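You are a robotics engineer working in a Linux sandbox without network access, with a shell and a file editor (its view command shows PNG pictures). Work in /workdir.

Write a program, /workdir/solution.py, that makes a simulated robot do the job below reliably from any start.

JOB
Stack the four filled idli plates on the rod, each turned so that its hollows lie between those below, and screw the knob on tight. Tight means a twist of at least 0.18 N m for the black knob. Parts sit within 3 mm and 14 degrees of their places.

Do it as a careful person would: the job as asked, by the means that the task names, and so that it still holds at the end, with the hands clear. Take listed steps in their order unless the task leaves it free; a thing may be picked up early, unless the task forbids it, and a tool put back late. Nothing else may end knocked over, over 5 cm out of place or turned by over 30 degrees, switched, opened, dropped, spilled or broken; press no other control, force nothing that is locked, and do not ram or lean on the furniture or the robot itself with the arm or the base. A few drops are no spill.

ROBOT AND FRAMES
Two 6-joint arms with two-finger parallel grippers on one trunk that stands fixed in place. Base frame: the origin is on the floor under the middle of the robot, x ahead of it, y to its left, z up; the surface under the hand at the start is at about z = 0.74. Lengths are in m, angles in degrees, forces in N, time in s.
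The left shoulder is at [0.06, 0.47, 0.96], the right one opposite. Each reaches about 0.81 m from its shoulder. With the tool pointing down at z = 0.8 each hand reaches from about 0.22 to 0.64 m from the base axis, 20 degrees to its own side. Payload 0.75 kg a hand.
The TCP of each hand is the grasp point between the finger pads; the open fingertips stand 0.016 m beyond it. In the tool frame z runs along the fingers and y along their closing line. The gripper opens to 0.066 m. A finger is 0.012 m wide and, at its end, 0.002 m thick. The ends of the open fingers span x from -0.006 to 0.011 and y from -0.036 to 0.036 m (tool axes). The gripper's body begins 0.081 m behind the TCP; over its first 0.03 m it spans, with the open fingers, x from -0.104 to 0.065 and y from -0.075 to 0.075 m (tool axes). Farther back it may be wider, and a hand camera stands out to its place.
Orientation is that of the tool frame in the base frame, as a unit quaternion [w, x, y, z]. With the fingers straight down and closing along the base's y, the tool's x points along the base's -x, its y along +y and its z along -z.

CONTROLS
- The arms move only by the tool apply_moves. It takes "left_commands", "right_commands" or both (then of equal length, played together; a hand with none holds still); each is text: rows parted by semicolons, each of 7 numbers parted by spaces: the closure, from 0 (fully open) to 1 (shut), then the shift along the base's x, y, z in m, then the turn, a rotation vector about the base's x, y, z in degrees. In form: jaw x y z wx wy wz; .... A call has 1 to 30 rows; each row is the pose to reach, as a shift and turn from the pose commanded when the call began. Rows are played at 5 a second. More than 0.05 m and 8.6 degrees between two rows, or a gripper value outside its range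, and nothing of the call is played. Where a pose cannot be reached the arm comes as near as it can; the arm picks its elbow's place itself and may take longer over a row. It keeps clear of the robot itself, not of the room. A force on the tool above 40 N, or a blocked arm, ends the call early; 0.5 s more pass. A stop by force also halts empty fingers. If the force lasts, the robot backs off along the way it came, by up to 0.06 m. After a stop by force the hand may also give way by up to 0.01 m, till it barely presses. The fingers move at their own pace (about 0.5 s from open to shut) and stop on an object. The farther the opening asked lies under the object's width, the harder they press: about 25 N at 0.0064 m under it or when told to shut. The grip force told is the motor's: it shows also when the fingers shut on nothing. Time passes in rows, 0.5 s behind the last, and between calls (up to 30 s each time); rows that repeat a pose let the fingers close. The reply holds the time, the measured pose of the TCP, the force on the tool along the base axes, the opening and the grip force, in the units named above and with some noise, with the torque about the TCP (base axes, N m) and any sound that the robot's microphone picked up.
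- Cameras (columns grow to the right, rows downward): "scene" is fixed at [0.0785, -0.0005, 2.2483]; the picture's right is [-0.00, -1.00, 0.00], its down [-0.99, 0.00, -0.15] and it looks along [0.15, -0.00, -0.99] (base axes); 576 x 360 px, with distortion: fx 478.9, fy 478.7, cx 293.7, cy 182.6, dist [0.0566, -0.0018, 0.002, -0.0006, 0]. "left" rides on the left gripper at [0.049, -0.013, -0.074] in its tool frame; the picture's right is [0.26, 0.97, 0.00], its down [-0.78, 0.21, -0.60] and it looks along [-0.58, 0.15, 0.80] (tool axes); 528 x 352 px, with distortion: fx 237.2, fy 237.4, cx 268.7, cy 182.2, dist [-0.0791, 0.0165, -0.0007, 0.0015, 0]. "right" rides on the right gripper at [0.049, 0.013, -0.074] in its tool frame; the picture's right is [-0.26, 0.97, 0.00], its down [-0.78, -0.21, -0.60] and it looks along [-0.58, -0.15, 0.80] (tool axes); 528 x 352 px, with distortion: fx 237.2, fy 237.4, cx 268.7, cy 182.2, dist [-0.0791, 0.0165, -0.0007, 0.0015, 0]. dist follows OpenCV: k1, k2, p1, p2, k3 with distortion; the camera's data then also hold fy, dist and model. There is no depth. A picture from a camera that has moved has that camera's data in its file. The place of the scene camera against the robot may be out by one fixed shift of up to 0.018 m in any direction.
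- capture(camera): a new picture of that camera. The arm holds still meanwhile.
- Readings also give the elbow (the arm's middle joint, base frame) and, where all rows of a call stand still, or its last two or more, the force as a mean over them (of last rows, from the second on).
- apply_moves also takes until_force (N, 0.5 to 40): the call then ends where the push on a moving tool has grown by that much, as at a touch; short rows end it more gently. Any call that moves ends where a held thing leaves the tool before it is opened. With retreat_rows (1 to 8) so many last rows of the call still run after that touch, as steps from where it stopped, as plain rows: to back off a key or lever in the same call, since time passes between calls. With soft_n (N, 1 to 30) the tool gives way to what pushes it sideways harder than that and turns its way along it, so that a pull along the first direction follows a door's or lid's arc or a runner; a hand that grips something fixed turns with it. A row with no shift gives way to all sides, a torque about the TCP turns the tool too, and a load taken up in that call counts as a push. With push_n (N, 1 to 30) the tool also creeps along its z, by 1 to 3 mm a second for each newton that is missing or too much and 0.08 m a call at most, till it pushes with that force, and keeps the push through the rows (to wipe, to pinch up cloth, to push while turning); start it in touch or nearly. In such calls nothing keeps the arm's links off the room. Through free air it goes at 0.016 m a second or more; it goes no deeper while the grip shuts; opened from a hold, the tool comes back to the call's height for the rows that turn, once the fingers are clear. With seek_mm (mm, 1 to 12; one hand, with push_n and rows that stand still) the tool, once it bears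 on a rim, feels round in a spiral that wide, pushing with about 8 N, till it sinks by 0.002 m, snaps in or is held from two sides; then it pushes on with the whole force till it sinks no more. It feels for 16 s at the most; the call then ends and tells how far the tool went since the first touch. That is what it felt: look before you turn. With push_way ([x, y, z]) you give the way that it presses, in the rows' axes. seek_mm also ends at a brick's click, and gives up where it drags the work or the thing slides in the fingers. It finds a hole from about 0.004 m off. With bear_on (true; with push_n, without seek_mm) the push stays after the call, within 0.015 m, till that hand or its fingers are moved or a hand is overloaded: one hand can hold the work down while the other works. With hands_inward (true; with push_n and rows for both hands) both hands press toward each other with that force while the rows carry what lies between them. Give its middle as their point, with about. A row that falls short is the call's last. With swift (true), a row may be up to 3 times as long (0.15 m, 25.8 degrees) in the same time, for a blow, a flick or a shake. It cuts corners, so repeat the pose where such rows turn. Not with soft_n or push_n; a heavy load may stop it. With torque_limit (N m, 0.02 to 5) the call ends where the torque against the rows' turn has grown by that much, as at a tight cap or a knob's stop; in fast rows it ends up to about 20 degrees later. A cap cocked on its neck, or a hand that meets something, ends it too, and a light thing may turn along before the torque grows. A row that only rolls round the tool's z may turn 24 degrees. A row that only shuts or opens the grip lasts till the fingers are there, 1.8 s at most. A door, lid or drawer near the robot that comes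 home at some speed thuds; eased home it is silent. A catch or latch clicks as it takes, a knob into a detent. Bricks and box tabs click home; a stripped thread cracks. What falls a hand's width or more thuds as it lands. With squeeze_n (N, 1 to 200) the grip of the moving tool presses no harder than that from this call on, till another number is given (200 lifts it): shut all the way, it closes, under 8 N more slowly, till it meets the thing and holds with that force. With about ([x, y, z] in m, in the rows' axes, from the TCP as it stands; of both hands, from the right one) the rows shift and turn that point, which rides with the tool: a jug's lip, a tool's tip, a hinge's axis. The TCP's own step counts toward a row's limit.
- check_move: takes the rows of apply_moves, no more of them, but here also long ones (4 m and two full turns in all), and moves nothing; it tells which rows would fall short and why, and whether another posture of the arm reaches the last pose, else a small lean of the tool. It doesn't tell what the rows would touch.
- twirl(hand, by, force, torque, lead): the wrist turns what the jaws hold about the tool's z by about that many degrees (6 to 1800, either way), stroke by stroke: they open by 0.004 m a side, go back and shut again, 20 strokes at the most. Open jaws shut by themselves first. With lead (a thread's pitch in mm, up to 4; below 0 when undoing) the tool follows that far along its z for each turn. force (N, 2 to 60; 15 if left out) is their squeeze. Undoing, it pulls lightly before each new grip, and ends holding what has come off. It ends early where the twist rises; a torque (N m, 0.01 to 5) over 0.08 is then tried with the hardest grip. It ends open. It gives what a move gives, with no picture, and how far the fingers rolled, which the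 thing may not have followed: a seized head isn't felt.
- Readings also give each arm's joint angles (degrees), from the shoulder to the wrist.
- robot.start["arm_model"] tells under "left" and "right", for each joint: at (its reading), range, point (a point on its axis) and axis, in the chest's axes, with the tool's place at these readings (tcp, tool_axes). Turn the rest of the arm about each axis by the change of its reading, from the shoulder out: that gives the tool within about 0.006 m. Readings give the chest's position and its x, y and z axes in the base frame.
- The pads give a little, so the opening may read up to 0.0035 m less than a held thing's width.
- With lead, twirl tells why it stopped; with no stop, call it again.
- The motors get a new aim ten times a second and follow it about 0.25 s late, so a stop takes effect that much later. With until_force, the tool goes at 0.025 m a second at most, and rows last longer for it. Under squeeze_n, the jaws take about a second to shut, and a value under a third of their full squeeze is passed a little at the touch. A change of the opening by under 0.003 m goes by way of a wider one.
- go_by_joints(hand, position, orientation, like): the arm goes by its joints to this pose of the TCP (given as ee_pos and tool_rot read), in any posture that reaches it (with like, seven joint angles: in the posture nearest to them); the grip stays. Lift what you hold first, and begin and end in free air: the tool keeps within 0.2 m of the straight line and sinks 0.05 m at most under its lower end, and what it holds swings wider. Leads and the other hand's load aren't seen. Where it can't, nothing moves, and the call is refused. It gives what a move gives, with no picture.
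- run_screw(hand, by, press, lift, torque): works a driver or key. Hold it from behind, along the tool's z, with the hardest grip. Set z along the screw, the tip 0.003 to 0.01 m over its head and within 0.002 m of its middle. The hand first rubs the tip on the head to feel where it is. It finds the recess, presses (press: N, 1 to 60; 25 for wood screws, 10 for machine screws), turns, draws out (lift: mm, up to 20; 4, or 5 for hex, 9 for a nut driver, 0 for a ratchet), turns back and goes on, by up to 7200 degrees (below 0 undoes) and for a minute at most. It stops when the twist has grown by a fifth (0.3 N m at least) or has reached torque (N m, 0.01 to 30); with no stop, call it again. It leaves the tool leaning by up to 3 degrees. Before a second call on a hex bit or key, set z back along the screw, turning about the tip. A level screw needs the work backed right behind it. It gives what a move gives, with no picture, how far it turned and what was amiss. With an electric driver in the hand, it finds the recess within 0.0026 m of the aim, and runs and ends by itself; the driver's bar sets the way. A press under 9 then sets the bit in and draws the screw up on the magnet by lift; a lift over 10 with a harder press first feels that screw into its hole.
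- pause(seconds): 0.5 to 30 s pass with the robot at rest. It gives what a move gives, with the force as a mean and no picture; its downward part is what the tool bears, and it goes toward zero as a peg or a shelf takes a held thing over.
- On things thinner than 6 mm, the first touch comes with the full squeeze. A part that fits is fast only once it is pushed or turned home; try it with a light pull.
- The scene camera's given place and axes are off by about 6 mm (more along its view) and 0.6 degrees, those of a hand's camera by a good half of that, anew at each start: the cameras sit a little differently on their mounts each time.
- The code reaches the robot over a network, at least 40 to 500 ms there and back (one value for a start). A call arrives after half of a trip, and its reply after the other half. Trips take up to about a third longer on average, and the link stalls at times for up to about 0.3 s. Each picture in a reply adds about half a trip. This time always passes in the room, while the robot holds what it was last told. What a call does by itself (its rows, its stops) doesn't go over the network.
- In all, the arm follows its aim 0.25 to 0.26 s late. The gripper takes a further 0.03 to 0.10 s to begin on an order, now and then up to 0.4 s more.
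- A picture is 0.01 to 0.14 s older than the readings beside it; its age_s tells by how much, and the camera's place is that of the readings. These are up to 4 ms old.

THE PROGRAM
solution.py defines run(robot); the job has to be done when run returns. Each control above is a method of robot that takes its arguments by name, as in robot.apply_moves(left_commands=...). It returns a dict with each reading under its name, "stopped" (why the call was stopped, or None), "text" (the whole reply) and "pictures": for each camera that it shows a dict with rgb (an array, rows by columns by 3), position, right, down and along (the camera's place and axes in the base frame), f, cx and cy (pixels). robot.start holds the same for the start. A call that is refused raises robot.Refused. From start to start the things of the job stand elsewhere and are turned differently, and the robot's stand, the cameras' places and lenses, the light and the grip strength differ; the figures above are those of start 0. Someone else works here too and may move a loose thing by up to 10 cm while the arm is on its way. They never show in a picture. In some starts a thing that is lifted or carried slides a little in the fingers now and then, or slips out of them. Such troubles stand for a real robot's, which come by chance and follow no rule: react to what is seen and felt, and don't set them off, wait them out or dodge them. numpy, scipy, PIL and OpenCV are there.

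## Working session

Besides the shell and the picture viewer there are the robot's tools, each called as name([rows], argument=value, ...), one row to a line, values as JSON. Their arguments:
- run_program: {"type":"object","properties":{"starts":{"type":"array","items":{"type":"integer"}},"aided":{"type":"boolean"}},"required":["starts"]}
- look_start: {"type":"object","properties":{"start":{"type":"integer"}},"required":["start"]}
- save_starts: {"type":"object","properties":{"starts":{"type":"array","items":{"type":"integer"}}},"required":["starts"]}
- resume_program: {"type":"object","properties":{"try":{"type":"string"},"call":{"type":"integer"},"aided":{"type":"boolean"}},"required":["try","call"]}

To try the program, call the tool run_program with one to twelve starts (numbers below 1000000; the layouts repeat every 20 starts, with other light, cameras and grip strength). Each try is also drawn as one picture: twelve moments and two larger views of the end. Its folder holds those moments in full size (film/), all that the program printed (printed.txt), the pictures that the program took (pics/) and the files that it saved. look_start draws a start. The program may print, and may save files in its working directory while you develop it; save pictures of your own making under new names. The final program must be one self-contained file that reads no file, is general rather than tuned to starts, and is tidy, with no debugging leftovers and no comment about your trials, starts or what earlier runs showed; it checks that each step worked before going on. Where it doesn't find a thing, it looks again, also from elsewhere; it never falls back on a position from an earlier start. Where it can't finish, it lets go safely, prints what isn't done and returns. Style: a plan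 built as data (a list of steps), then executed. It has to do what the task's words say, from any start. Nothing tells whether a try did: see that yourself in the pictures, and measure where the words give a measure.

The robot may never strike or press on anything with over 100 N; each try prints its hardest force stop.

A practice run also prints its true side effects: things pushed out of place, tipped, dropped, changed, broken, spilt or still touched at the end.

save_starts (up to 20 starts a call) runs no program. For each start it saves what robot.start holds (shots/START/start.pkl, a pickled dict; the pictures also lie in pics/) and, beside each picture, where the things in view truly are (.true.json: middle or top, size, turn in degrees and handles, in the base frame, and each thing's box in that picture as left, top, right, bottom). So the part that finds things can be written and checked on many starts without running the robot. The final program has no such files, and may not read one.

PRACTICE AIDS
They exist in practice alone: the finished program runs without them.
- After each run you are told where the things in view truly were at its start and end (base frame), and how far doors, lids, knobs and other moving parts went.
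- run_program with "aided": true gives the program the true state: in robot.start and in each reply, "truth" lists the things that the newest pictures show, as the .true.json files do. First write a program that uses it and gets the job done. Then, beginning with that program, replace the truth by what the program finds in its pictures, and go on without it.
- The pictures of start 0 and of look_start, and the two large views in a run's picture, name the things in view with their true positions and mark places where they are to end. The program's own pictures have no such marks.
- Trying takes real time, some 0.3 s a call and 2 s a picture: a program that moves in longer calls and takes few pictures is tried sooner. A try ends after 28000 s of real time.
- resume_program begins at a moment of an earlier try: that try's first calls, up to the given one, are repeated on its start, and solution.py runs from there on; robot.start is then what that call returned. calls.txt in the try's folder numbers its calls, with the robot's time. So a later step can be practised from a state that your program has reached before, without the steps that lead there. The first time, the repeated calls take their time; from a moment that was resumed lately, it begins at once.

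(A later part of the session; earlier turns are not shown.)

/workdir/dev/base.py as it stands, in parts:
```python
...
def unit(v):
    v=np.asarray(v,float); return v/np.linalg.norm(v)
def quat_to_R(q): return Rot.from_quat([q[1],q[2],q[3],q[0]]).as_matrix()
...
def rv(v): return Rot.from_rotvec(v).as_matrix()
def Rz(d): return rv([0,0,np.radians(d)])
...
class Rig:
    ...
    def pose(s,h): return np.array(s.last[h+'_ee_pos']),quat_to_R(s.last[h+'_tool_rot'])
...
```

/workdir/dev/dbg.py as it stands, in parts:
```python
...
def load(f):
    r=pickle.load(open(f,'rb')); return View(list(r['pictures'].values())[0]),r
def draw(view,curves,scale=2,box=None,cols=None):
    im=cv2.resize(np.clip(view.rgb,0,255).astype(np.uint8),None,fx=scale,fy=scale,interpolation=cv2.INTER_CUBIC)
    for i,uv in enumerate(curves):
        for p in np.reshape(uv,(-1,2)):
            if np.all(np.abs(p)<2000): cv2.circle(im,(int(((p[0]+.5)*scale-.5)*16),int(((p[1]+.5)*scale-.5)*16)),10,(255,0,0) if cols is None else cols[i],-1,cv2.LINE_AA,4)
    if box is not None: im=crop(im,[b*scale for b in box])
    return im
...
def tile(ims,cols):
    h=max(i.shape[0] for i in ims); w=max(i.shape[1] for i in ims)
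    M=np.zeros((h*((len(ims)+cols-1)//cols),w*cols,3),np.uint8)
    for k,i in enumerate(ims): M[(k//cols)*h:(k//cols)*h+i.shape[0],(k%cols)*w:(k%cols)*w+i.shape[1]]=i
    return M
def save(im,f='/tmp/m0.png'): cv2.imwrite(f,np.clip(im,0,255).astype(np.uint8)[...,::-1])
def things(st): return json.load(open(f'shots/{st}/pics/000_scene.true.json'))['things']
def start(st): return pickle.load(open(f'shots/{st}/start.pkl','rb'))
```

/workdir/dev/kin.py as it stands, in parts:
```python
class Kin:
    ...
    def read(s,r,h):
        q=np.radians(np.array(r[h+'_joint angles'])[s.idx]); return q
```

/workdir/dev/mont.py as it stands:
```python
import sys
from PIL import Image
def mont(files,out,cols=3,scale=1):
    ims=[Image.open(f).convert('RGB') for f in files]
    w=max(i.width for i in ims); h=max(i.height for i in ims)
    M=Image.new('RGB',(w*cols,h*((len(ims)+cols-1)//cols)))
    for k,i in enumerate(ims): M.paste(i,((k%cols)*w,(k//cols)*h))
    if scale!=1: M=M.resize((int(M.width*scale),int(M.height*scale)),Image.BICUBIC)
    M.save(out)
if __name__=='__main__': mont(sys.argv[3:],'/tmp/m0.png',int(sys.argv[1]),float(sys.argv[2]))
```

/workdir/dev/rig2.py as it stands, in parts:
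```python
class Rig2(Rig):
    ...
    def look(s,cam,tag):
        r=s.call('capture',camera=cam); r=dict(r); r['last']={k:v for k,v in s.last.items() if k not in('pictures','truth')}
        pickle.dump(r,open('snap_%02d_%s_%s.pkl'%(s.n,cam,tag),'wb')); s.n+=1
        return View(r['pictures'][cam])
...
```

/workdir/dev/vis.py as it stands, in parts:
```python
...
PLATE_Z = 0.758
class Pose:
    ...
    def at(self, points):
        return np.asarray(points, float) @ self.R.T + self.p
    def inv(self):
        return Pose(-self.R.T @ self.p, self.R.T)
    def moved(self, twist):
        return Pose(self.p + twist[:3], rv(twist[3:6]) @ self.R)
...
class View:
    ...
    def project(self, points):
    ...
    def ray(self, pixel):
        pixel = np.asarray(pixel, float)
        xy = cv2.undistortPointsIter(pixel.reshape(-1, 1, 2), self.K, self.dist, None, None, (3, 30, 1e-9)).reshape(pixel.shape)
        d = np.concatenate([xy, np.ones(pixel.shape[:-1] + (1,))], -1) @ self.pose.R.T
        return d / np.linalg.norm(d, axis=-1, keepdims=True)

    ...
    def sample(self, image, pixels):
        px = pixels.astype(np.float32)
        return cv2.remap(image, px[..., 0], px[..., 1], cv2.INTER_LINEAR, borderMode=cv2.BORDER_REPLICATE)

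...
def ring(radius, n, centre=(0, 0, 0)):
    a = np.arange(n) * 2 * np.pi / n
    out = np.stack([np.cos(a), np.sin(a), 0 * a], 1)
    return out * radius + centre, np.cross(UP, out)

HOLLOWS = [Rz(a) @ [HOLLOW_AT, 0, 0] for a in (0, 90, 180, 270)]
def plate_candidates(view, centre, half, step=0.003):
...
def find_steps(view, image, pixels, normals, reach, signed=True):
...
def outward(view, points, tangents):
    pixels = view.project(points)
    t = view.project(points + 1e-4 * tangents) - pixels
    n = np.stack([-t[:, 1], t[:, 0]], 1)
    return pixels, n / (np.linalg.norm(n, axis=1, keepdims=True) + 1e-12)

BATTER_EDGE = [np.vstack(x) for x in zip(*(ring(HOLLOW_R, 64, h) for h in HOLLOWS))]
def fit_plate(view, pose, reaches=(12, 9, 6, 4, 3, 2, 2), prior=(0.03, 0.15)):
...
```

run_program(starts=[15], aided=true)

```text
start 15: the program ran to its end; ended at 66 s after 41 calls; force stops 0; side effects: idli plate is still touched; picture: runs/006_start15/film.png
truly, at the start (base frame, m): idli stand rod middle [0.415, 0.021, 0.835], turned -95.0 degrees; idli plate middle [0.328, 0.462, 0.762], turned 102.0 degrees; idli plate middle [0.336, 0.262, 0.762], turned 124.0 degrees; idli plate middle [0.391, -0.181, 0.762], turned 152.0 degrees; idli plate middle [0.386, -0.381, 0.762], turned 110.0 degrees; black knob middle [0.317, -0.28, 0.76], turned 89.0 degrees; long brown tray middle [0.389, -0.281, 0.746], turned -91.0 degrees; long green tray middle [0.332, 0.362, 0.746], turned -88.0 degrees
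truly, at the end (base frame, m): idli stand rod middle [0.415, 0.021, 0.835], turned -95.0 degrees; idli plate middle [0.328, 0.462, 0.762], turned 102.0 degrees; idli plate middle [0.412, 0.019, 0.991], turned 141.0 degrees; idli plate middle [0.391, -0.181, 0.762], turned 152.0 degrees; idli plate middle [0.386, -0.381, 0.762], turned 110.0 degrees; black knob middle [0.317, -0.28, 0.76], turned 89.0 degrees; long brown tray middle [0.389, -0.281, 0.746], turned -91.0 degrees; long green tray middle [0.332, 0.362, 0.746], turned -88.0 degrees
left 0 err [0.7 0.1 5.9] [ 0.2  1.5 -0.1] F [5.5, -2.6, 3.5] q [23.4, -3.3, 0.0, 114.1, 16.2, 68.0, -82.5]
left 0 err [-0.5  0.3  4.9] [-0.1 -0.8 -0.2] F [1.9, -1.0, 5.3] q [11.3, 5.6, 0.0, 128.1, 39.2, 52.1, -115.4]
  plate [333.4 257.  758. ] axis [2.5 0.9] yaw 36.5 support 0.86 rms 0.12
left 4 err [-1.  -0.8 -1.1] [-0.2  0.3  0.1] F [-1.0, 0.9, -7.4] q [6.2, 22.9, 0.0, 128.6, 64.7, 59.5, -143.2]
  plate [337.7 256.2 761. ] axis [2.4 1.3] yaw 36.3 support 0.66 rms 0.14
left 0 err [3.  0.3 9.2] [-0.  -1.  -0.2] F [-6.5, 1.5, 5.4] q [9.6, 26.3, 0.0, 127.6, 69.5, 56.7, -146.8]
[ 0.00047075  0.00043426 -0.00010892] 0.60546875
left 4 err [ 0.7 -0.7  1.2] [-0.1 -0.1 -0.1] F [-4.5, -0.7, 13.0] q [9.8, 31.7, 0.0, 127.0, 72.5, 55.5, -151.5]
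[ 0.00215709  0.00116274 -0.00017309] 0.5390625
0.0212 33.5 [-2.9, -0.9, 12.9]
[ 0.00048062  0.00183957 -0.00016064] 0.5234375
left 1 err [-3.4  1.5 -3. ] [ 0.5  0.8 -0.3] F [0.8, 0.6, -9.7] q [9.8, 17.2, 0.0, 128.2, 63.9, 60.7, -135.8]
[-2.77563703e-04 -5.90295676e-05  2.05624626e-04] 0.54296875
left 1 err [ 2.5 -0.5  5.7] [-0.3 -1.   0.2] F [11.6, -2.5, -3.5] q [9.7, -3.8, 0.0, 116.5, 53.4, 77.6, -106.9]
left 4 err [ 0.3  0.4 -2.3] [ 0.2  0.3 -0.2] F [5.9, -3.8, 0.9] q [40.1, 21.6, 0.0, 85.0, 52.4, 46.3, -72.7]
right 1 err [ 1.1 -0.5 -0.1] [ 0.1 -0.   0.4] F [7.9, 8.8, 3.7] q [49.7, -4.4, 0.0, 101.2, 11.8, 49.8, -20.6]
  plate [415.7  26.2 995.4] axis [-1.  -1.2] yaw 49.5 support 0.79 rms 0.13
right 1 err [ 0.5 -2.7 -5. ] [ 0.   0.4 -0.6] F [-5.3, -4.4, 2.1] q [48.6, -0.8, 0.0, 118.5, 42.8, 18.3, -51.5]
right 1 err [ 0.5 -0.  -0.4] [ 0.4  0.2 -0.3] F [0.1, 2.3, 6.2] q [47.8, 8.7, 0.0, 126.8, 140.6, 25.0, -150.4]
right 1 err [ 1.  -0.1 -0.8] [ 0.4  0.2 -0.2] F [-5.2, -5.7, 5.6] q [47.6, 21.7, 0.0, 123.8, 156.1, 45.8, -166.2]
```

```bash
cd /workdir; python3 dev/mont.py 3 1 $(ls runs/006_start15/pics/*.png | grep -v /000_ | sed -n '2p;4p;5p;7,12p') && echo ok
```

```text
ok
```

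View /tmp/m0.png

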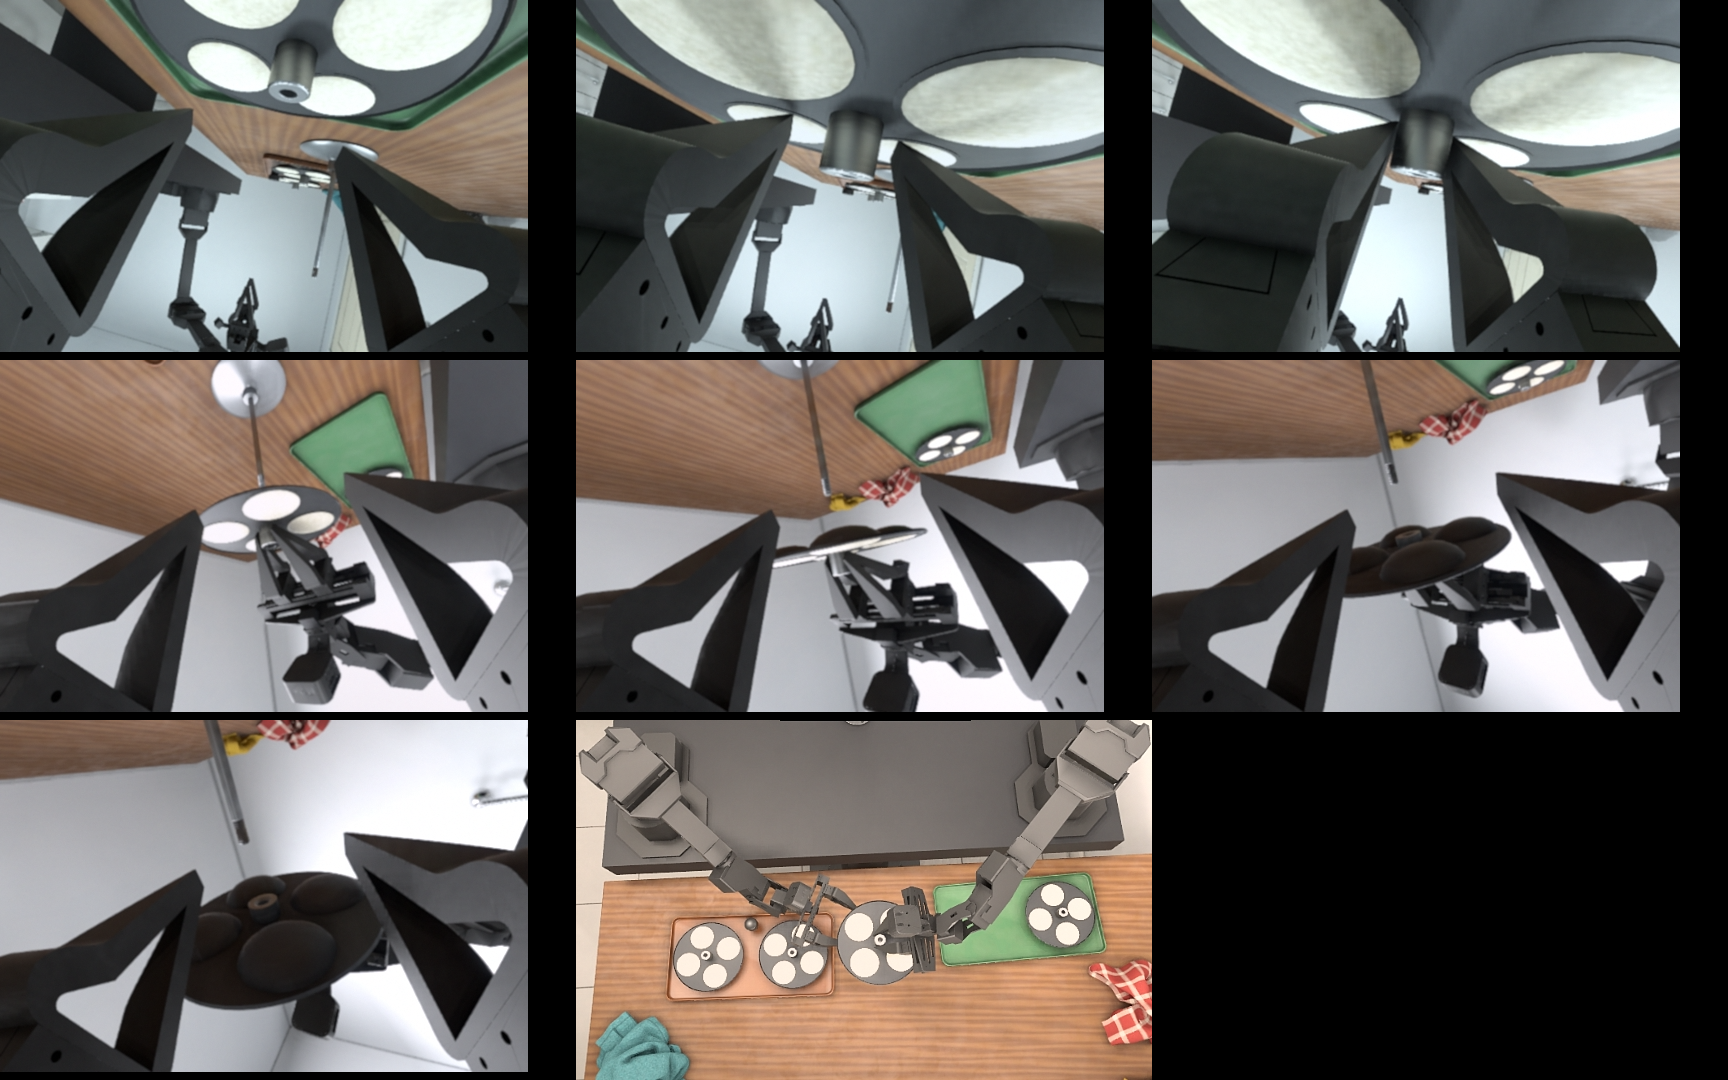

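```bash
cd /workdir; cat > dev/all.py <<'EOF'
for f in ('base','kin','vis','rig2','dbg'): exec(open(f'/workdir/dev/{f}.py').read())
EOF
cat > /tmp/t.py <<'EOF'
exec(open('dev/all.py').read())
fs=sorted(glob.glob('runs/006_start15/snap*'))
v,_=load(fs[9]); a=draw(v,[],8,(225,150,300,215)).astype(float)*3.2
b=draw(v,[],8,(200,70,275,135))
v,_=load(fs[6]); c=draw(v,[],4,(190,0,340,130)); d=draw(v,[],4,(190,110,340,240))
v,_=load(fs[7]); e=draw(v,[],4,(190,110,340,240))
v,_=load(fs[4]); f=draw(v,[],4,(200,80,350,210))*1.6
save(tile([np.clip(x,0,255) for x in (a,b,c,d,e,f)],3))
EOF
python3 /tmp/t.py
```

```text
(no output)
```

View /tmp/m0.png

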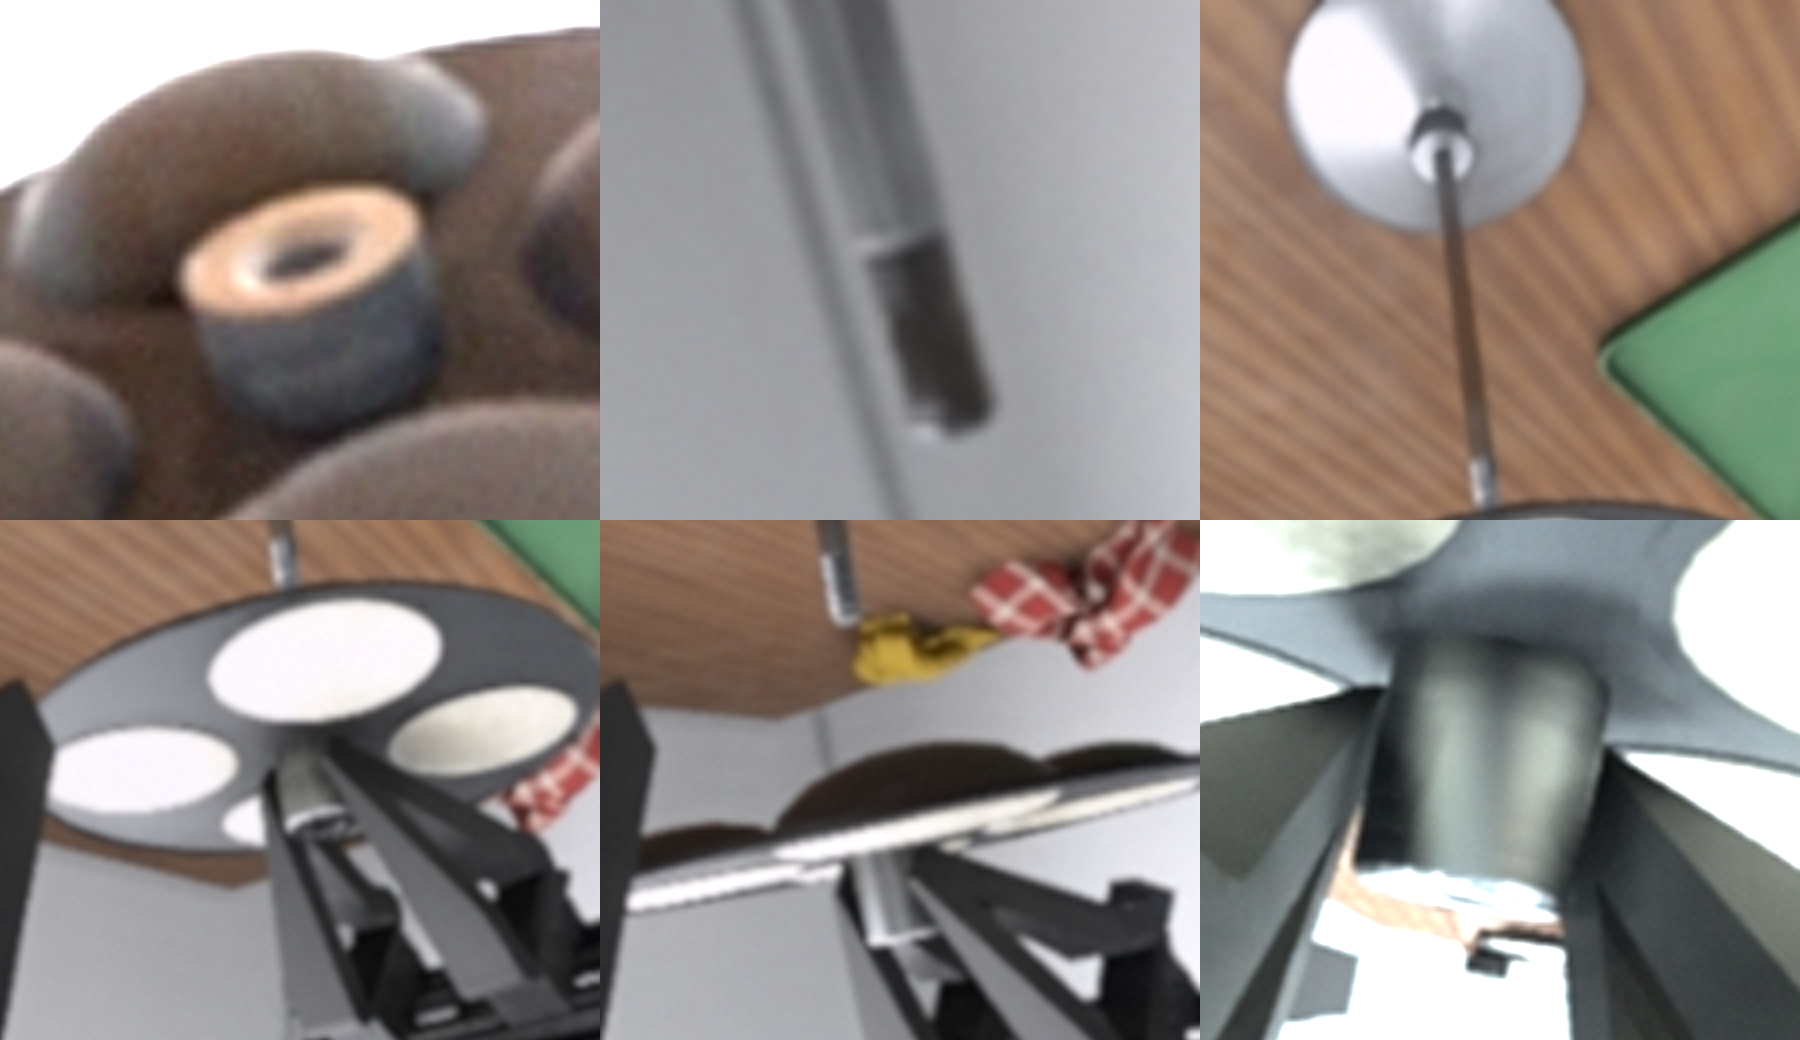

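```bash
cd /workdir; cat > /tmp/t.py <<'EOF'
exec(open('dev/all.py').read())
ims=[]
for st,h in ((1,'left'),(4,'right')):
    v=View(start(st)['pictures'][h]); v.rgb=255*(v.rgb/255)**0.6
    im=draw(v,[],4,(90,70,450,240))
    for x in range(100,450,20): cv2.putText(im,str(x),((x-90)*4-10,12),0,0.4,(255,255,0)); cv2.line(im,((x-90)*4+2,14),((x-90)*4+2,24),(255,255,0))
    for y in range(80,240,20): cv2.putText(im,str(y),(0,(y-70)*4+6),0,0.4,(255,255,0))
    ims.append(im)
save(tile(ims,1))
EOF
python3 /tmp/t.py
```

```text
(no output)
```

View /tmp/m0.png

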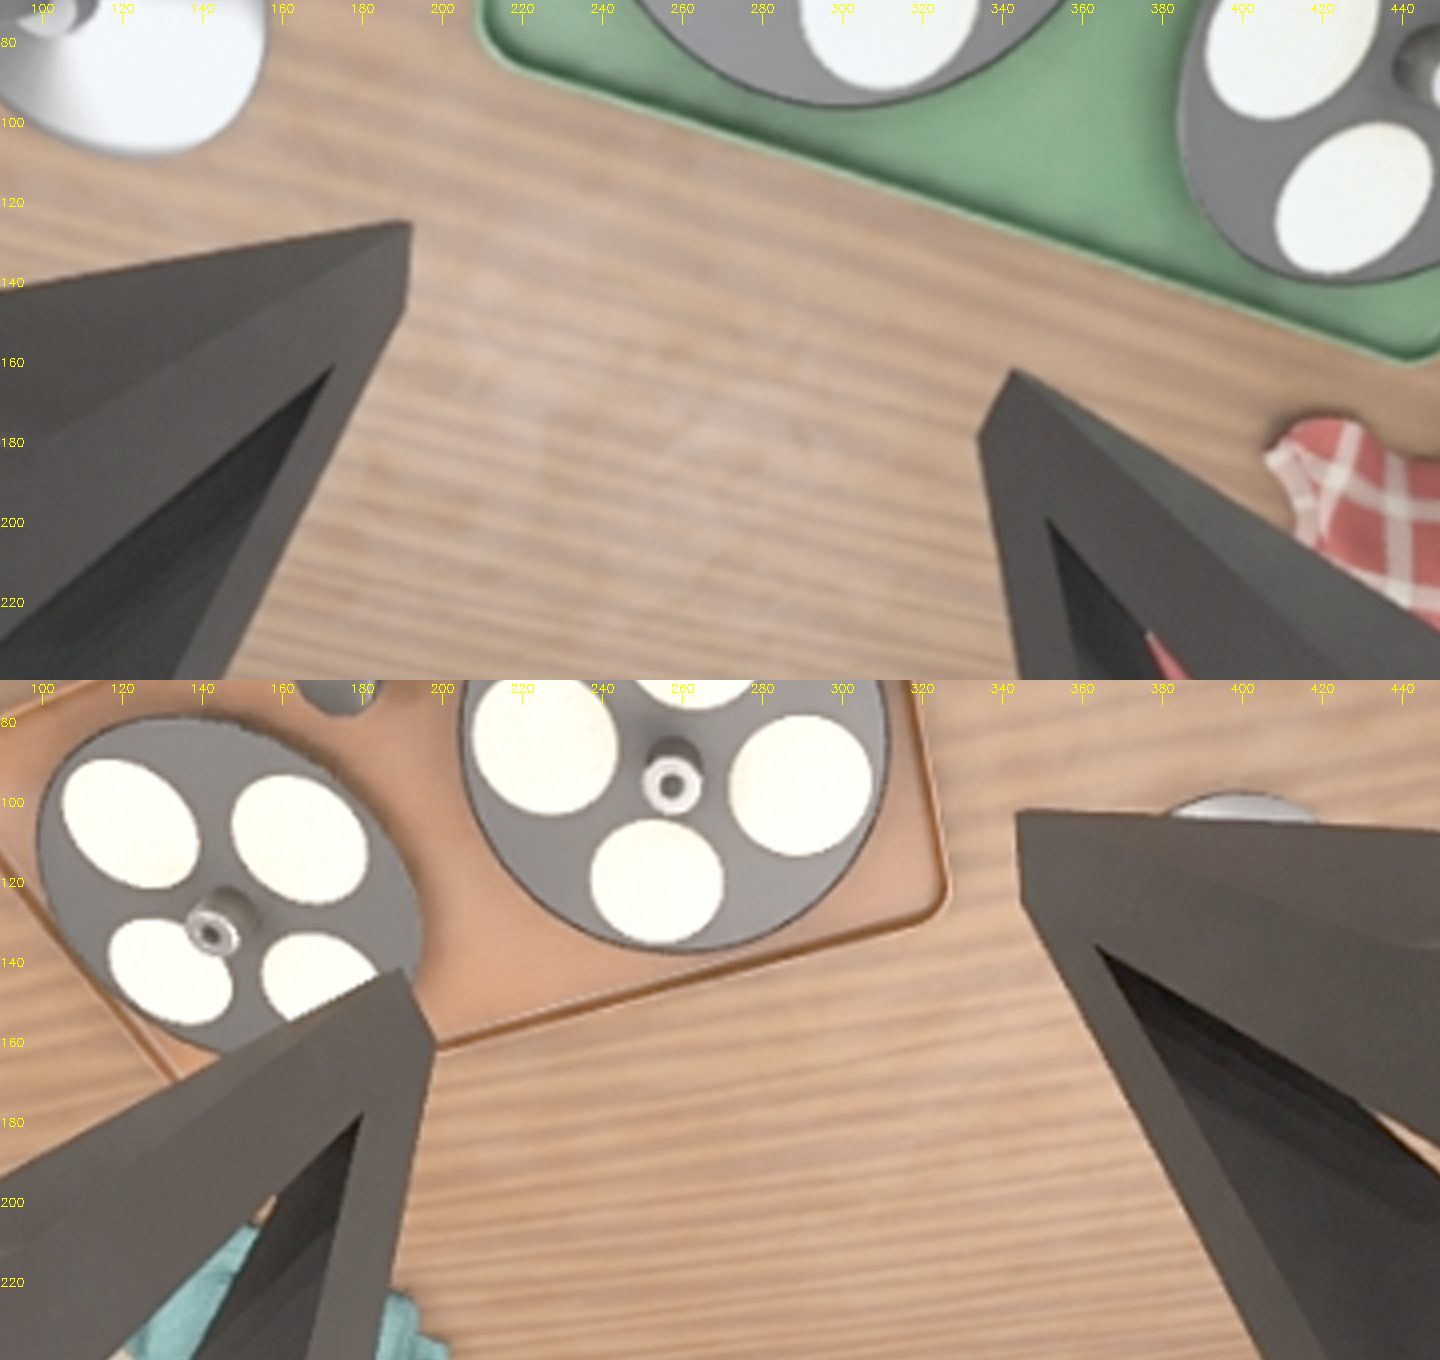

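```bash
cd /workdir; cat > dev/fitfinger.py <<'EOF'
exec(open('dev/all.py').read())
from scipy.optimize import least_squares
V=[]
for st in range(20):
    s=start(st)
    for h in ('left','right'):
        v=View(s['pictures'][h]); v.pose=Pose(s[h+'_ee_pos'],quat_to_R(s[h+'_tool_rot'])).inv()@v.pose; v.h=h; v.half=s[h+'_opening']/2; V.append(v)
for h in ('left','right'):
    P=np.array([np.r_[v.pose.p*1000,np.degrees(Rot.from_matrix(v.pose.R).as_rotvec())] for v in V if v.h==h]); print(h,P.mean(0),P.std(0))
    m=P.mean(0)
    for v in V:
        if v.h==h: v.pose=Pose(m[:3]/1000,rv(np.radians(m[3:]))); v.nom=v.pose
v=V[2]
def bp(px,y):
    d=v.ray(np.array(px,float)); return v.pose.p+d*(y-v.pose.p[1])/d[1]
for px,y in (((192,125),-.033),((191,147),-.033),((145,238),-.033),((100,141),-.042),((343,162),.033),((334,179),.033),((344,238),.033),((440,219),.044)): print(bp(px,y)*1000)
# segments: (start,end) for the +y finger, y measured from the inner face
G=np.array([[0.016,0.010,-0.016],[0.007,0.002,0.015],[0.007,0,0.016],[-0.005,0,0.016],[-0.005,0,0.015],[-0.012,0,-0.025]])
N=[16,6,16]
def model(G,half):
    P=[];T=[]
    for s in (1,-1):
        for k in range(3):
            a,b=[(G[2*k+i]+[0,half,0])*[1,s,1] for i in (0,1)]
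            t=np.linspace(0.15,0.85,N[k])[:,None] if k==1 else np.linspace(0.04,0.96,N[k])[:,None]
            P.append(a+(b-a)*t); T.append(np.tile(unit(b-a)*s,(N[k],1)))
    return np.vstack(P),np.vstack(T)
def setcam(v,x): v.pose=v.nom.moved(x)
X=np.zeros((40,6))
for i,v in enumerate(V):
    v.lg=np.log(v.grey+20)*100
    P,T=model(G,v.half); best=(-1e9,0)
    sm=cv2.GaussianBlur(v.lg,(0,0),1.2)
    px,n=outward(v,P,T)
    O=np.stack(np.meshgrid(*[np.arange(-9,9.1,1.0)/1000]*3,indexing='ij'),-1).reshape(-1,3)
    q=v.project(P[None]-O[:,None]); sc=np.clip(v.sample(sm,q+2*n)-v.sample(sm,q-2*n),-30,30).mean(1)
    if i==0: print(sc.max(),sc.min())
    X[i,:3]=O[np.argmax(sc)]
for it,reach in enumerate((6,4,3,2,2,2)):
    obs=[]
    for i,v in enumerate(V):
        setcam(v,X[i]); px,n=outward(v,*model(G,v.half)); off,st=find_steps(v,-v.lg,px,n,reach)
        off2,st2=find_steps(v,-v.grey,px,n,reach)
        obs.append((px+off2[:,None]*n,n,(st>6)&(np.abs(off-off2)<1)))
    G0=G.copy()
    def res(y):
        Gy=y[:18].reshape(6,3); r=[]
        for i,v in enumerate(V):
            x=y[18+6*i:24+6*i]; setcam(v,x); q,n,ok=obs[i]
            e=((v.project(model(Gy,v.half)[0])-q)*n).sum(1)*ok/0.3
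            r+=[np.sign(e)*np.sqrt(np.log1p(e*e)),x[:3]/0.003,x[3:]/0.005]
        W=np.ones((6,3))*300; W[[0,1,4,5],2]=1e4; W[[2,3],0]=1e4
        return np.concatenate(r+[((Gy-G0)*W).ravel(),[(Gy[4,1]-Gy[5,1])*1e5,(Gy[2,1]-Gy[3,1])*1e5,(Gy[3,1]-Gy[4,1])*1e5]])
    import scipy.sparse as sp
    n=76+6; S=sp.lil_matrix((40*n+21,258)); S[:,:18]=1
    for i in range(40): S[i*n:(i+1)*n,18+6*i:24+6*i]=1
    y=np.r_[G.ravel(),X.ravel()]
    for k in range(5):
        r0=res(y); J=np.zeros((len(r0),258))
        for j in range(18): d=np.zeros(258); d[j]=1e-7; J[:,j]=(res(y+d)-r0)/1e-7
        for j in range(6):
            d=np.zeros(258); d[18+j::6]=1e-7; dr=(res(y+d)-r0)/1e-7
            for i in range(40): J[i*n:(i+1)*n,18+6*i+j]=dr[i*n:(i+1)*n]
        y=y-0.6*np.linalg.lstsq(J,r0,rcond=None)[0]
    G=y[:18].reshape(6,3); X=y[18:].reshape(40,6); print(np.median(np.abs(res(y)))*0.3,np.mean([o[2].mean() for o in obs]))
print(G*1000); print(X[:,:3].mean(0)*1000,X[:,:3].std(0)*1000,np.abs(X[:,:3]).max(0)*1000,np.degrees(X[:,3:].std(0)))
print(X[::2,:3].mean(0)*1000,X[1::2,:3].mean(0)*1000)
pickle.dump((G,X),open('dev/finger.pkl','wb'))
ims=[]
for i in range(0,40,5):
    v=V[i]; setcam(v,X[i]); ims.append(draw(v,[v.project(model(G,v.half)[0])],2,(60,80,470,260)))
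save(tile(ims,2))
EOF
python3 dev/fitfinger.py
```

```text
left [ 48.92 -12.95 -74.43 -31.15 -23.93  72.43] [0.38 0.48 0.16 0.07 0.08 0.06]
right [ 48.79  12.41 -74.28 -25.67 -33.36 100.79] [0.76 0.5  0.21 0.08 0.1  0.08]
[  4.8  -33.    14.43]
[ -6.28 -33.    15.96]
[ -8.31 -33.   -32.61]
[ 18.73 -42.   -30.54]
[ 4.17 33.   14.64]
[-5.51 33.   14.73]
[-11.95  33.   -15.17]
[ 17.11  44.   -30.34]
26.933344 -6.503086
0.14435082942514837 0.9792763157894736
0.14213167788728648 0.9588815789473685
0.13142662720184325 0.93125
0.13109143555248726 0.9256578947368421
0.12905351793304123 0.9263157894736842
0.1292002124575885 0.9226973684210525
[[ 19.18   5.85 -16.  ]
 [ 11.49  -2.73  14.99]
 [  7.     0.44  17.06]
 [ -5.     0.44  16.52]
 [ -0.69   0.44  15.08]
 [ -7.77   0.47 -25.14]]
[ 0.34 -0.03  0.05] [2.58 2.52 3.83] [6.28 7.02 8.9 ] [1.12 0.27 0.24]
[ 0.41  1.76 -0.35] [ 0.27 -1.82  0.45]
```

View /tmp/m0.png

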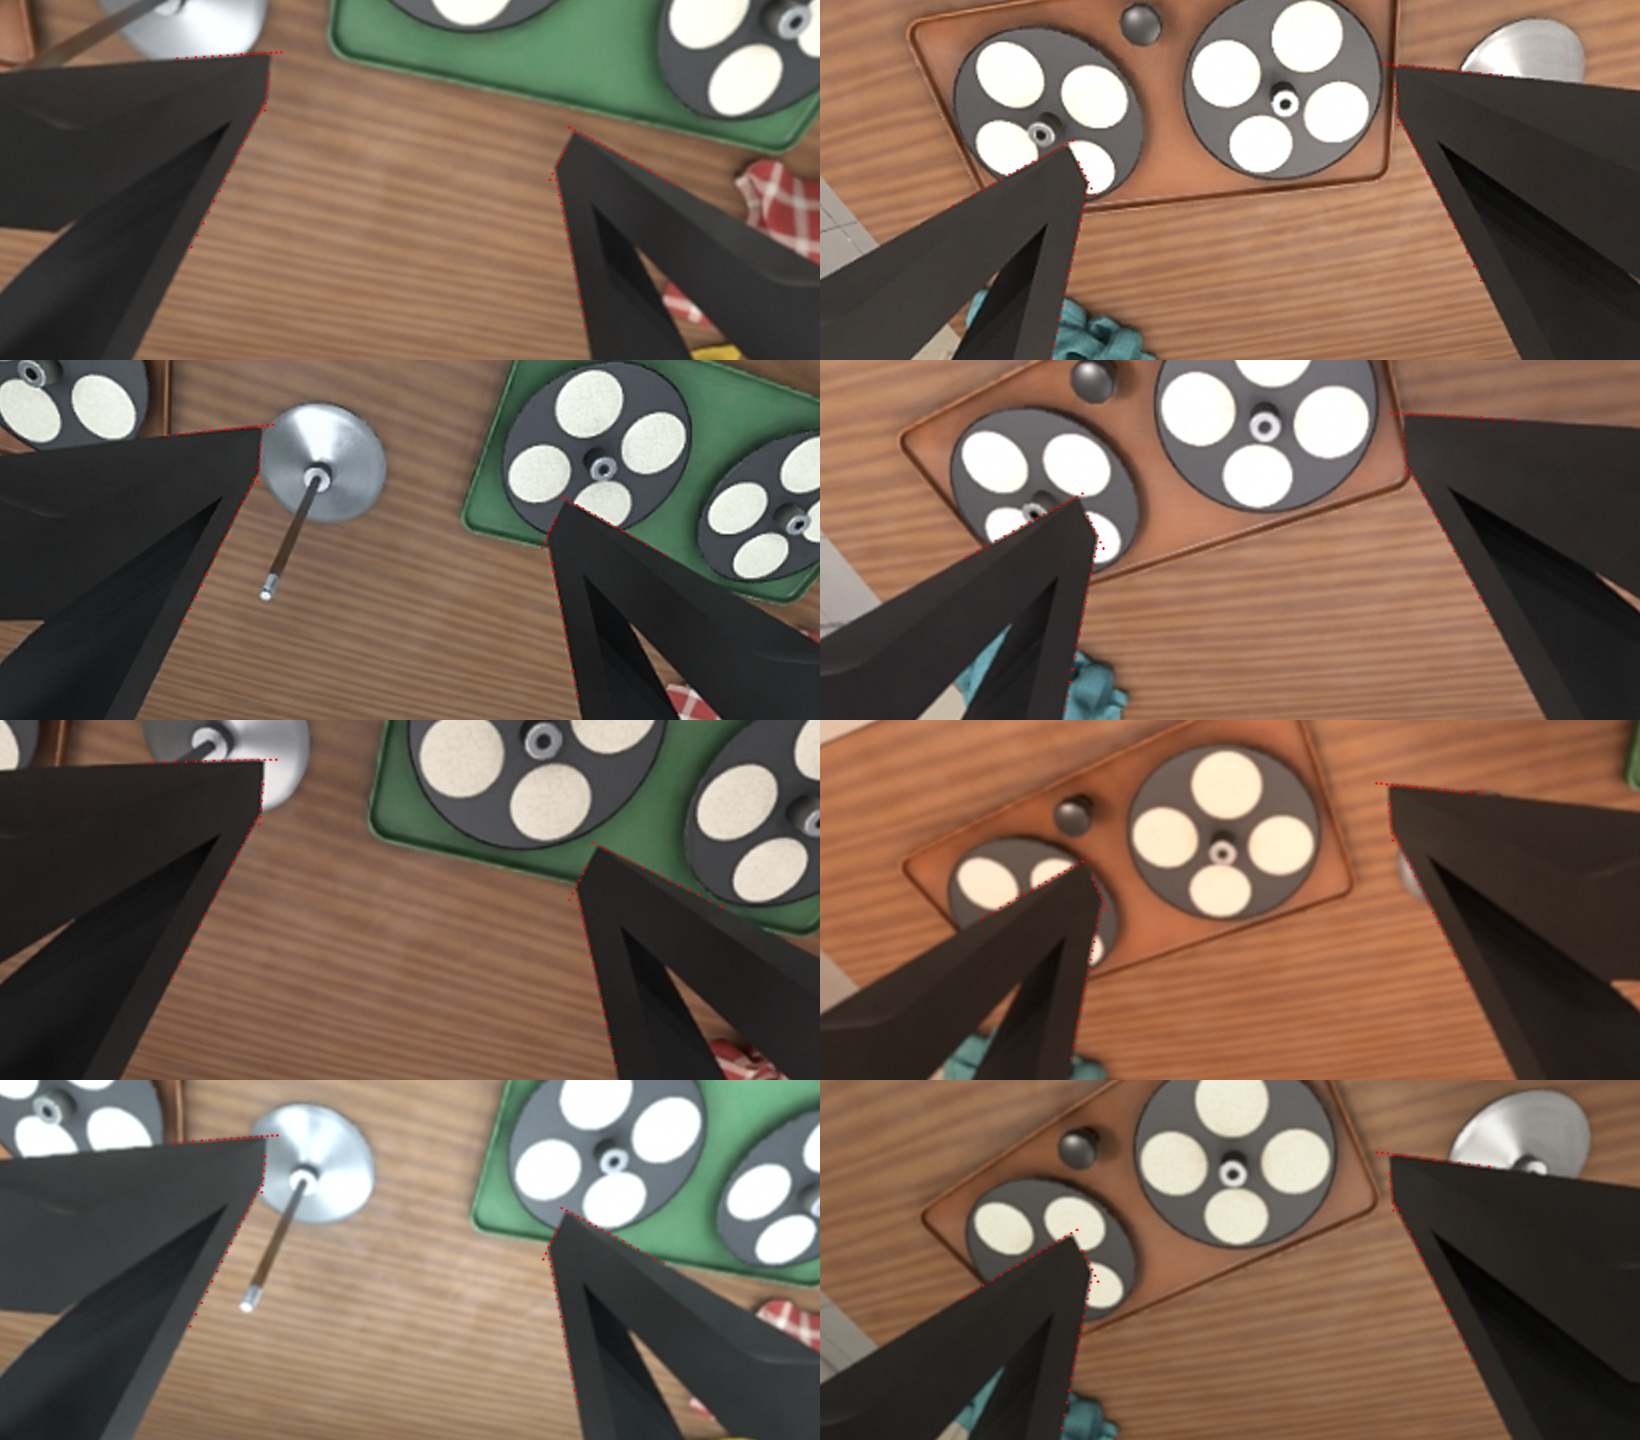

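```bash
cd /workdir; python3 - <<'EOF'
s=open('dev/fitfinger.py').read()
a=s.index('# segments')
s=s[:a]+'''
# outline C-A-B-D for the finger near the camera and the far one; y from the inner face
G=np.array([[[0.014,0.0055,-0.015],[0.0045,0,0.0150],[-0.006,0,0.0158],[-0.008,0,-0.015]],[[0.013,0.0075,-0.015],[0.0045,0,0.0150],[-0.0055,0,0.0150],[-0.012,0,-0.015]]])
N=[14,8,14]
def model(G,v):
    P=[];T=[]
    near=-1 if v.h=='left' else 1
    for g,s in zip(G,(near,-near)):
        g=(g+[0,v.half,0])*[1,s,1]
        for k in range(3):
            a,b=g[k],g[k+1]
            t=np.linspace(0.2,0.8,N[k])[:,None] if k==1 else np.linspace(0.08,0.92,N[k])[:,None]
            P.append(a+(b-a)*t); T.append(np.tile(unit(b-a)*s,(N[k],1)))
    return np.vstack(P),np.vstack(T)
X=np.zeros((40,3))
def coarse(v,G):
    P,T=model(G,v); sm=cv2.GaussianBlur(np.log(v.grey+20)*100,(0,0),1.2); px,n=outward(v,P,T)
    O=np.stack(np.meshgrid(*[np.arange(-10,10.1,1.0)/1000]*3,indexing='ij'),-1).reshape(-1,3)
    q=v.project(P[None]-O[:,None]); sc=np.clip(v.sample(sm,q+2*n)-v.sample(sm,q-2*n),-30,30).mean(1)
    return O[np.argmax(sc)]
for it,reach in enumerate((6,4,3,3,2,2,2)):
    if it in (0,3): X=np.array([coarse(v,G) for v in V])
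    obs=[]
    for i,v in enumerate(V):
        P,T=model(G,v); px,n=outward(v,P-X[i],T); off,st=find_steps(v,-v.grey,px,n,reach)
        obs.append((px+off[:,None]*n,n,(st>5)))
    G0=G.copy(); n=72+3
    def res(y,raw=False):
        Gy=y[:24].reshape(2,4,3); r=[]
        for i,v in enumerate(V):
            x=y[24+3*i:27+3*i]; q,nn,ok=obs[i]
            e=((v.project(model(Gy,v)[0]-x)-q)*nn).sum(1)*ok/max(0.3,reach/6)
            r+=[np.sign(e)*np.sqrt(np.log1p(e*e)),x/0.01]
        W=np.ones((2,4,3))*100; W[...,1]=1e6; W[:,[0,3],2]=1e6
        return np.concatenate(r+[((Gy-G0)*W).ravel(),y[24:].reshape(40,3).mean(0)*1e5])
    y=np.r_[G.ravel(),X.ravel()]
    for k in range(6):
        r0=res(y); J=np.zeros((len(r0),144))
        for j in range(24): d=np.zeros(144); d[j]=1e-7; J[:,j]=(res(y+d)-r0)/1e-7
        for j in range(3):
            d=np.zeros(144); d[24+j::3]=1e-7; dr=(res(y+d)-r0)/1e-7
            for i in range(40): J[i*n:(i+1)*n,24+3*i+j]=dr[i*n:(i+1)*n]; J[-3+j,24+3*i+j]=1e5/40
        y=y-0.6*np.linalg.lstsq(J,r0,rcond=None)[0]
    G=y[:24].reshape(2,4,3); X=y[24:].reshape(40,3); print(np.median(np.abs(res(y)))*0.3,np.mean([o[2].mean() for o in obs]))
print(G*1000); print(X.std(0)*1000,np.abs(X).max(0)*1000)
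print(X[::2].mean(0)*1000,X[1::2].mean(0)*1000); print(np.median(np.abs(res(y)[:40*n].reshape(40,n)),1)*.3)
print(X[[6,7,30,31]]*1000)
pickle.dump((G,X),open('dev/finger.pkl','wb'))
'''
open('dev/fitfinger.py','w').write(s)
EOF
python3 dev/fitfinger.py | tail -24
```

```text
0.05996256695639543 0.986111111111111
0.08066561626986309 0.982638888888889
0.09801429148902249 0.9770833333333334
0.09822847369784354 0.9788194444444445
0.1278511688322419 0.9743055555555555
0.12695112090328703 0.9739583333333333
0.12623081206400727 0.975
[[[ 18.52   5.5  -15.  ]
  [  7.92  -0.    20.7 ]
  [ -3.48  -0.    21.51]
  [ -6.7    0.   -15.  ]]

 [[ 17.92   7.5  -15.  ]
  [ 11.35  -0.    12.22]
  [  1.39  -0.    12.18]
  [ -4.41   0.   -15.  ]]]
[2.99 2.49 3.99] [6.77 7.53 9.68]
[ 0.2   1.46 -0.59] [-0.2  -1.39  0.59]
[0.12 0.13 0.11 0.12 0.1  0.14 0.14 0.14 0.13 0.1  0.22 0.18 0.17 0.18 0.1  0.14 0.09 0.1  0.12 0.17 0.14 0.15 0.09 0.15 0.13 0.11 0.06 0.11 0.12 0.1  0.13 0.08 0.14 0.21 0.12 0.16 0.12 0.22 0.08
 0.11]
[[-1.06 -1.48 -2.03]
 [-0.69  0.44  3.29]
 [ 0.43  2.65 -4.83]
 [ 2.08 -1.35 -4.67]]
```

```bash
cd /workdir; sed -i 's/return np.concatenate(r+\[((Gy-G0)\*W).ravel(),/return np.concatenate(r+[((Gy-G0)*W).ravel(),(Gy[0,1:]-Gy[1,1:]).ravel()*np.array([1,1,1,1,1,1,1,1,1])*1e5,/' dev/fitfinger.py; python3 dev/fitfinger.py | tail -19
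```

```text
0.14937042497364383 0.95625
0.1456388544899434 0.9506944444444445
[[[ 18.95   5.5  -15.  ]
  [ 10.45  -0.    14.52]
  [  0.2   -0.    14.58]
  [ -6.03   0.   -15.  ]]

 [[ 17.62   7.5  -15.  ]
  [ 10.44   0.    14.51]
  [  0.2    0.    14.57]
  [ -6.04  -0.   -15.  ]]]
[2.91 1.99 3.92] [6.58 6.24 9.84]
[ 0.24  0.28 -0.73] [-0.24 -0.3   0.73]
[0.12 0.11 0.24 0.09 0.15 0.22 0.12 0.18 0.19 0.14 0.26 0.11 0.13 0.14 0.12 0.11 0.19 0.17 0.12 0.19 0.18 0.17 0.11 0.23 0.27 0.15 0.12 0.09 0.16 0.11 0.15 0.12 0.23 0.17 0.11 0.23 0.12 0.18 0.12
 0.09]
[[-1.16 -2.56 -1.7 ]
 [-0.93  1.38  3.95]
 [ 0.6   1.36 -5.33]
 [ 2.21 -0.1  -5.13]]
```

```bash
cd /workdir; cat > /tmp/t.py <<'EOF'
exec(open('dev/all.py').read())
from scipy.optimize import least_squares
def recam(v,st):
    T=[t for t in things(st) if t['name']=='idli plate']; obs=[]
    for t in T:
        c=np.array(t['centre']); c[2]=PLATE_Z
        C=plate_candidates(v,c,0.04,0.002)
        if not C: continue
        p,g=fit_plate(v,C[0][1])
        if g>0.6:
            k=round((p.yaw-t['yaw'])/90); obs.append((v.project(p.at(HOLLOWS+[[0,0,0]]+list(BATTER_EDGE[0][::16]))),Pose(c,Rz(t['yaw']+90*k)).at(HOLLOWS+[[0,0,0]]+list(BATTER_EDGE[0][::16]))))
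    P0=v.pose
    def res(x):
        v.pose=P0.moved(x); return np.concatenate([(v.project(X)-u).ravel() for u,X in obs])
    o=least_squares(res,np.zeros(6)); res(o.x); print(len(obs),np.abs(o.fun).mean())
ims=[]
for st,v,c in [(3,load('runs/003_start3/snap_03_left_plate_tilt_lo.pkl')[0],None),(3,load('runs/003_start3/snap_00_left_plate_hi.pkl')[0],None),(5,View(start(5)['pictures']['left']),None),(18,View(start(18)['pictures']['left']),None),(5,View(start(5)['pictures']['right']),None),(3,load('runs/003_start3/snap_02_left_plate_tilt_hi.pkl')[0],None)][:5]:
    recam(v,st); c=np.array([t for t in things(st) if 'stand' in t['name']][0]['centre']); c[2]=0.74
    cur=[v.project(ring(r,n,c+[0,0,z])[0]) for r,z,n in ((0.058,0,40),(0.058,0.004,40),(0.011,0.014,12),(0.011,0.032,12),(0.004,0.19,6),(0.004,0.176,6))]
    u=v.project(c+[0,0,0.05]); ims.append(draw(v,cur,4,(u[0]-70,u[1]-65,u[0]+70,u[1]+85),[(255,0,0),(0,255,0),(0,0,255),(255,0,0),(255,0,0),(0,255,0)]))
save(tile(ims,3))
EOF
python3 /tmp/t.py
```

```text
1 5.5151650442331586e-14
2 0.0914148084421217
3 0.11157275805167256
2 0.10512850339099293
2 0.03215530303487922
```

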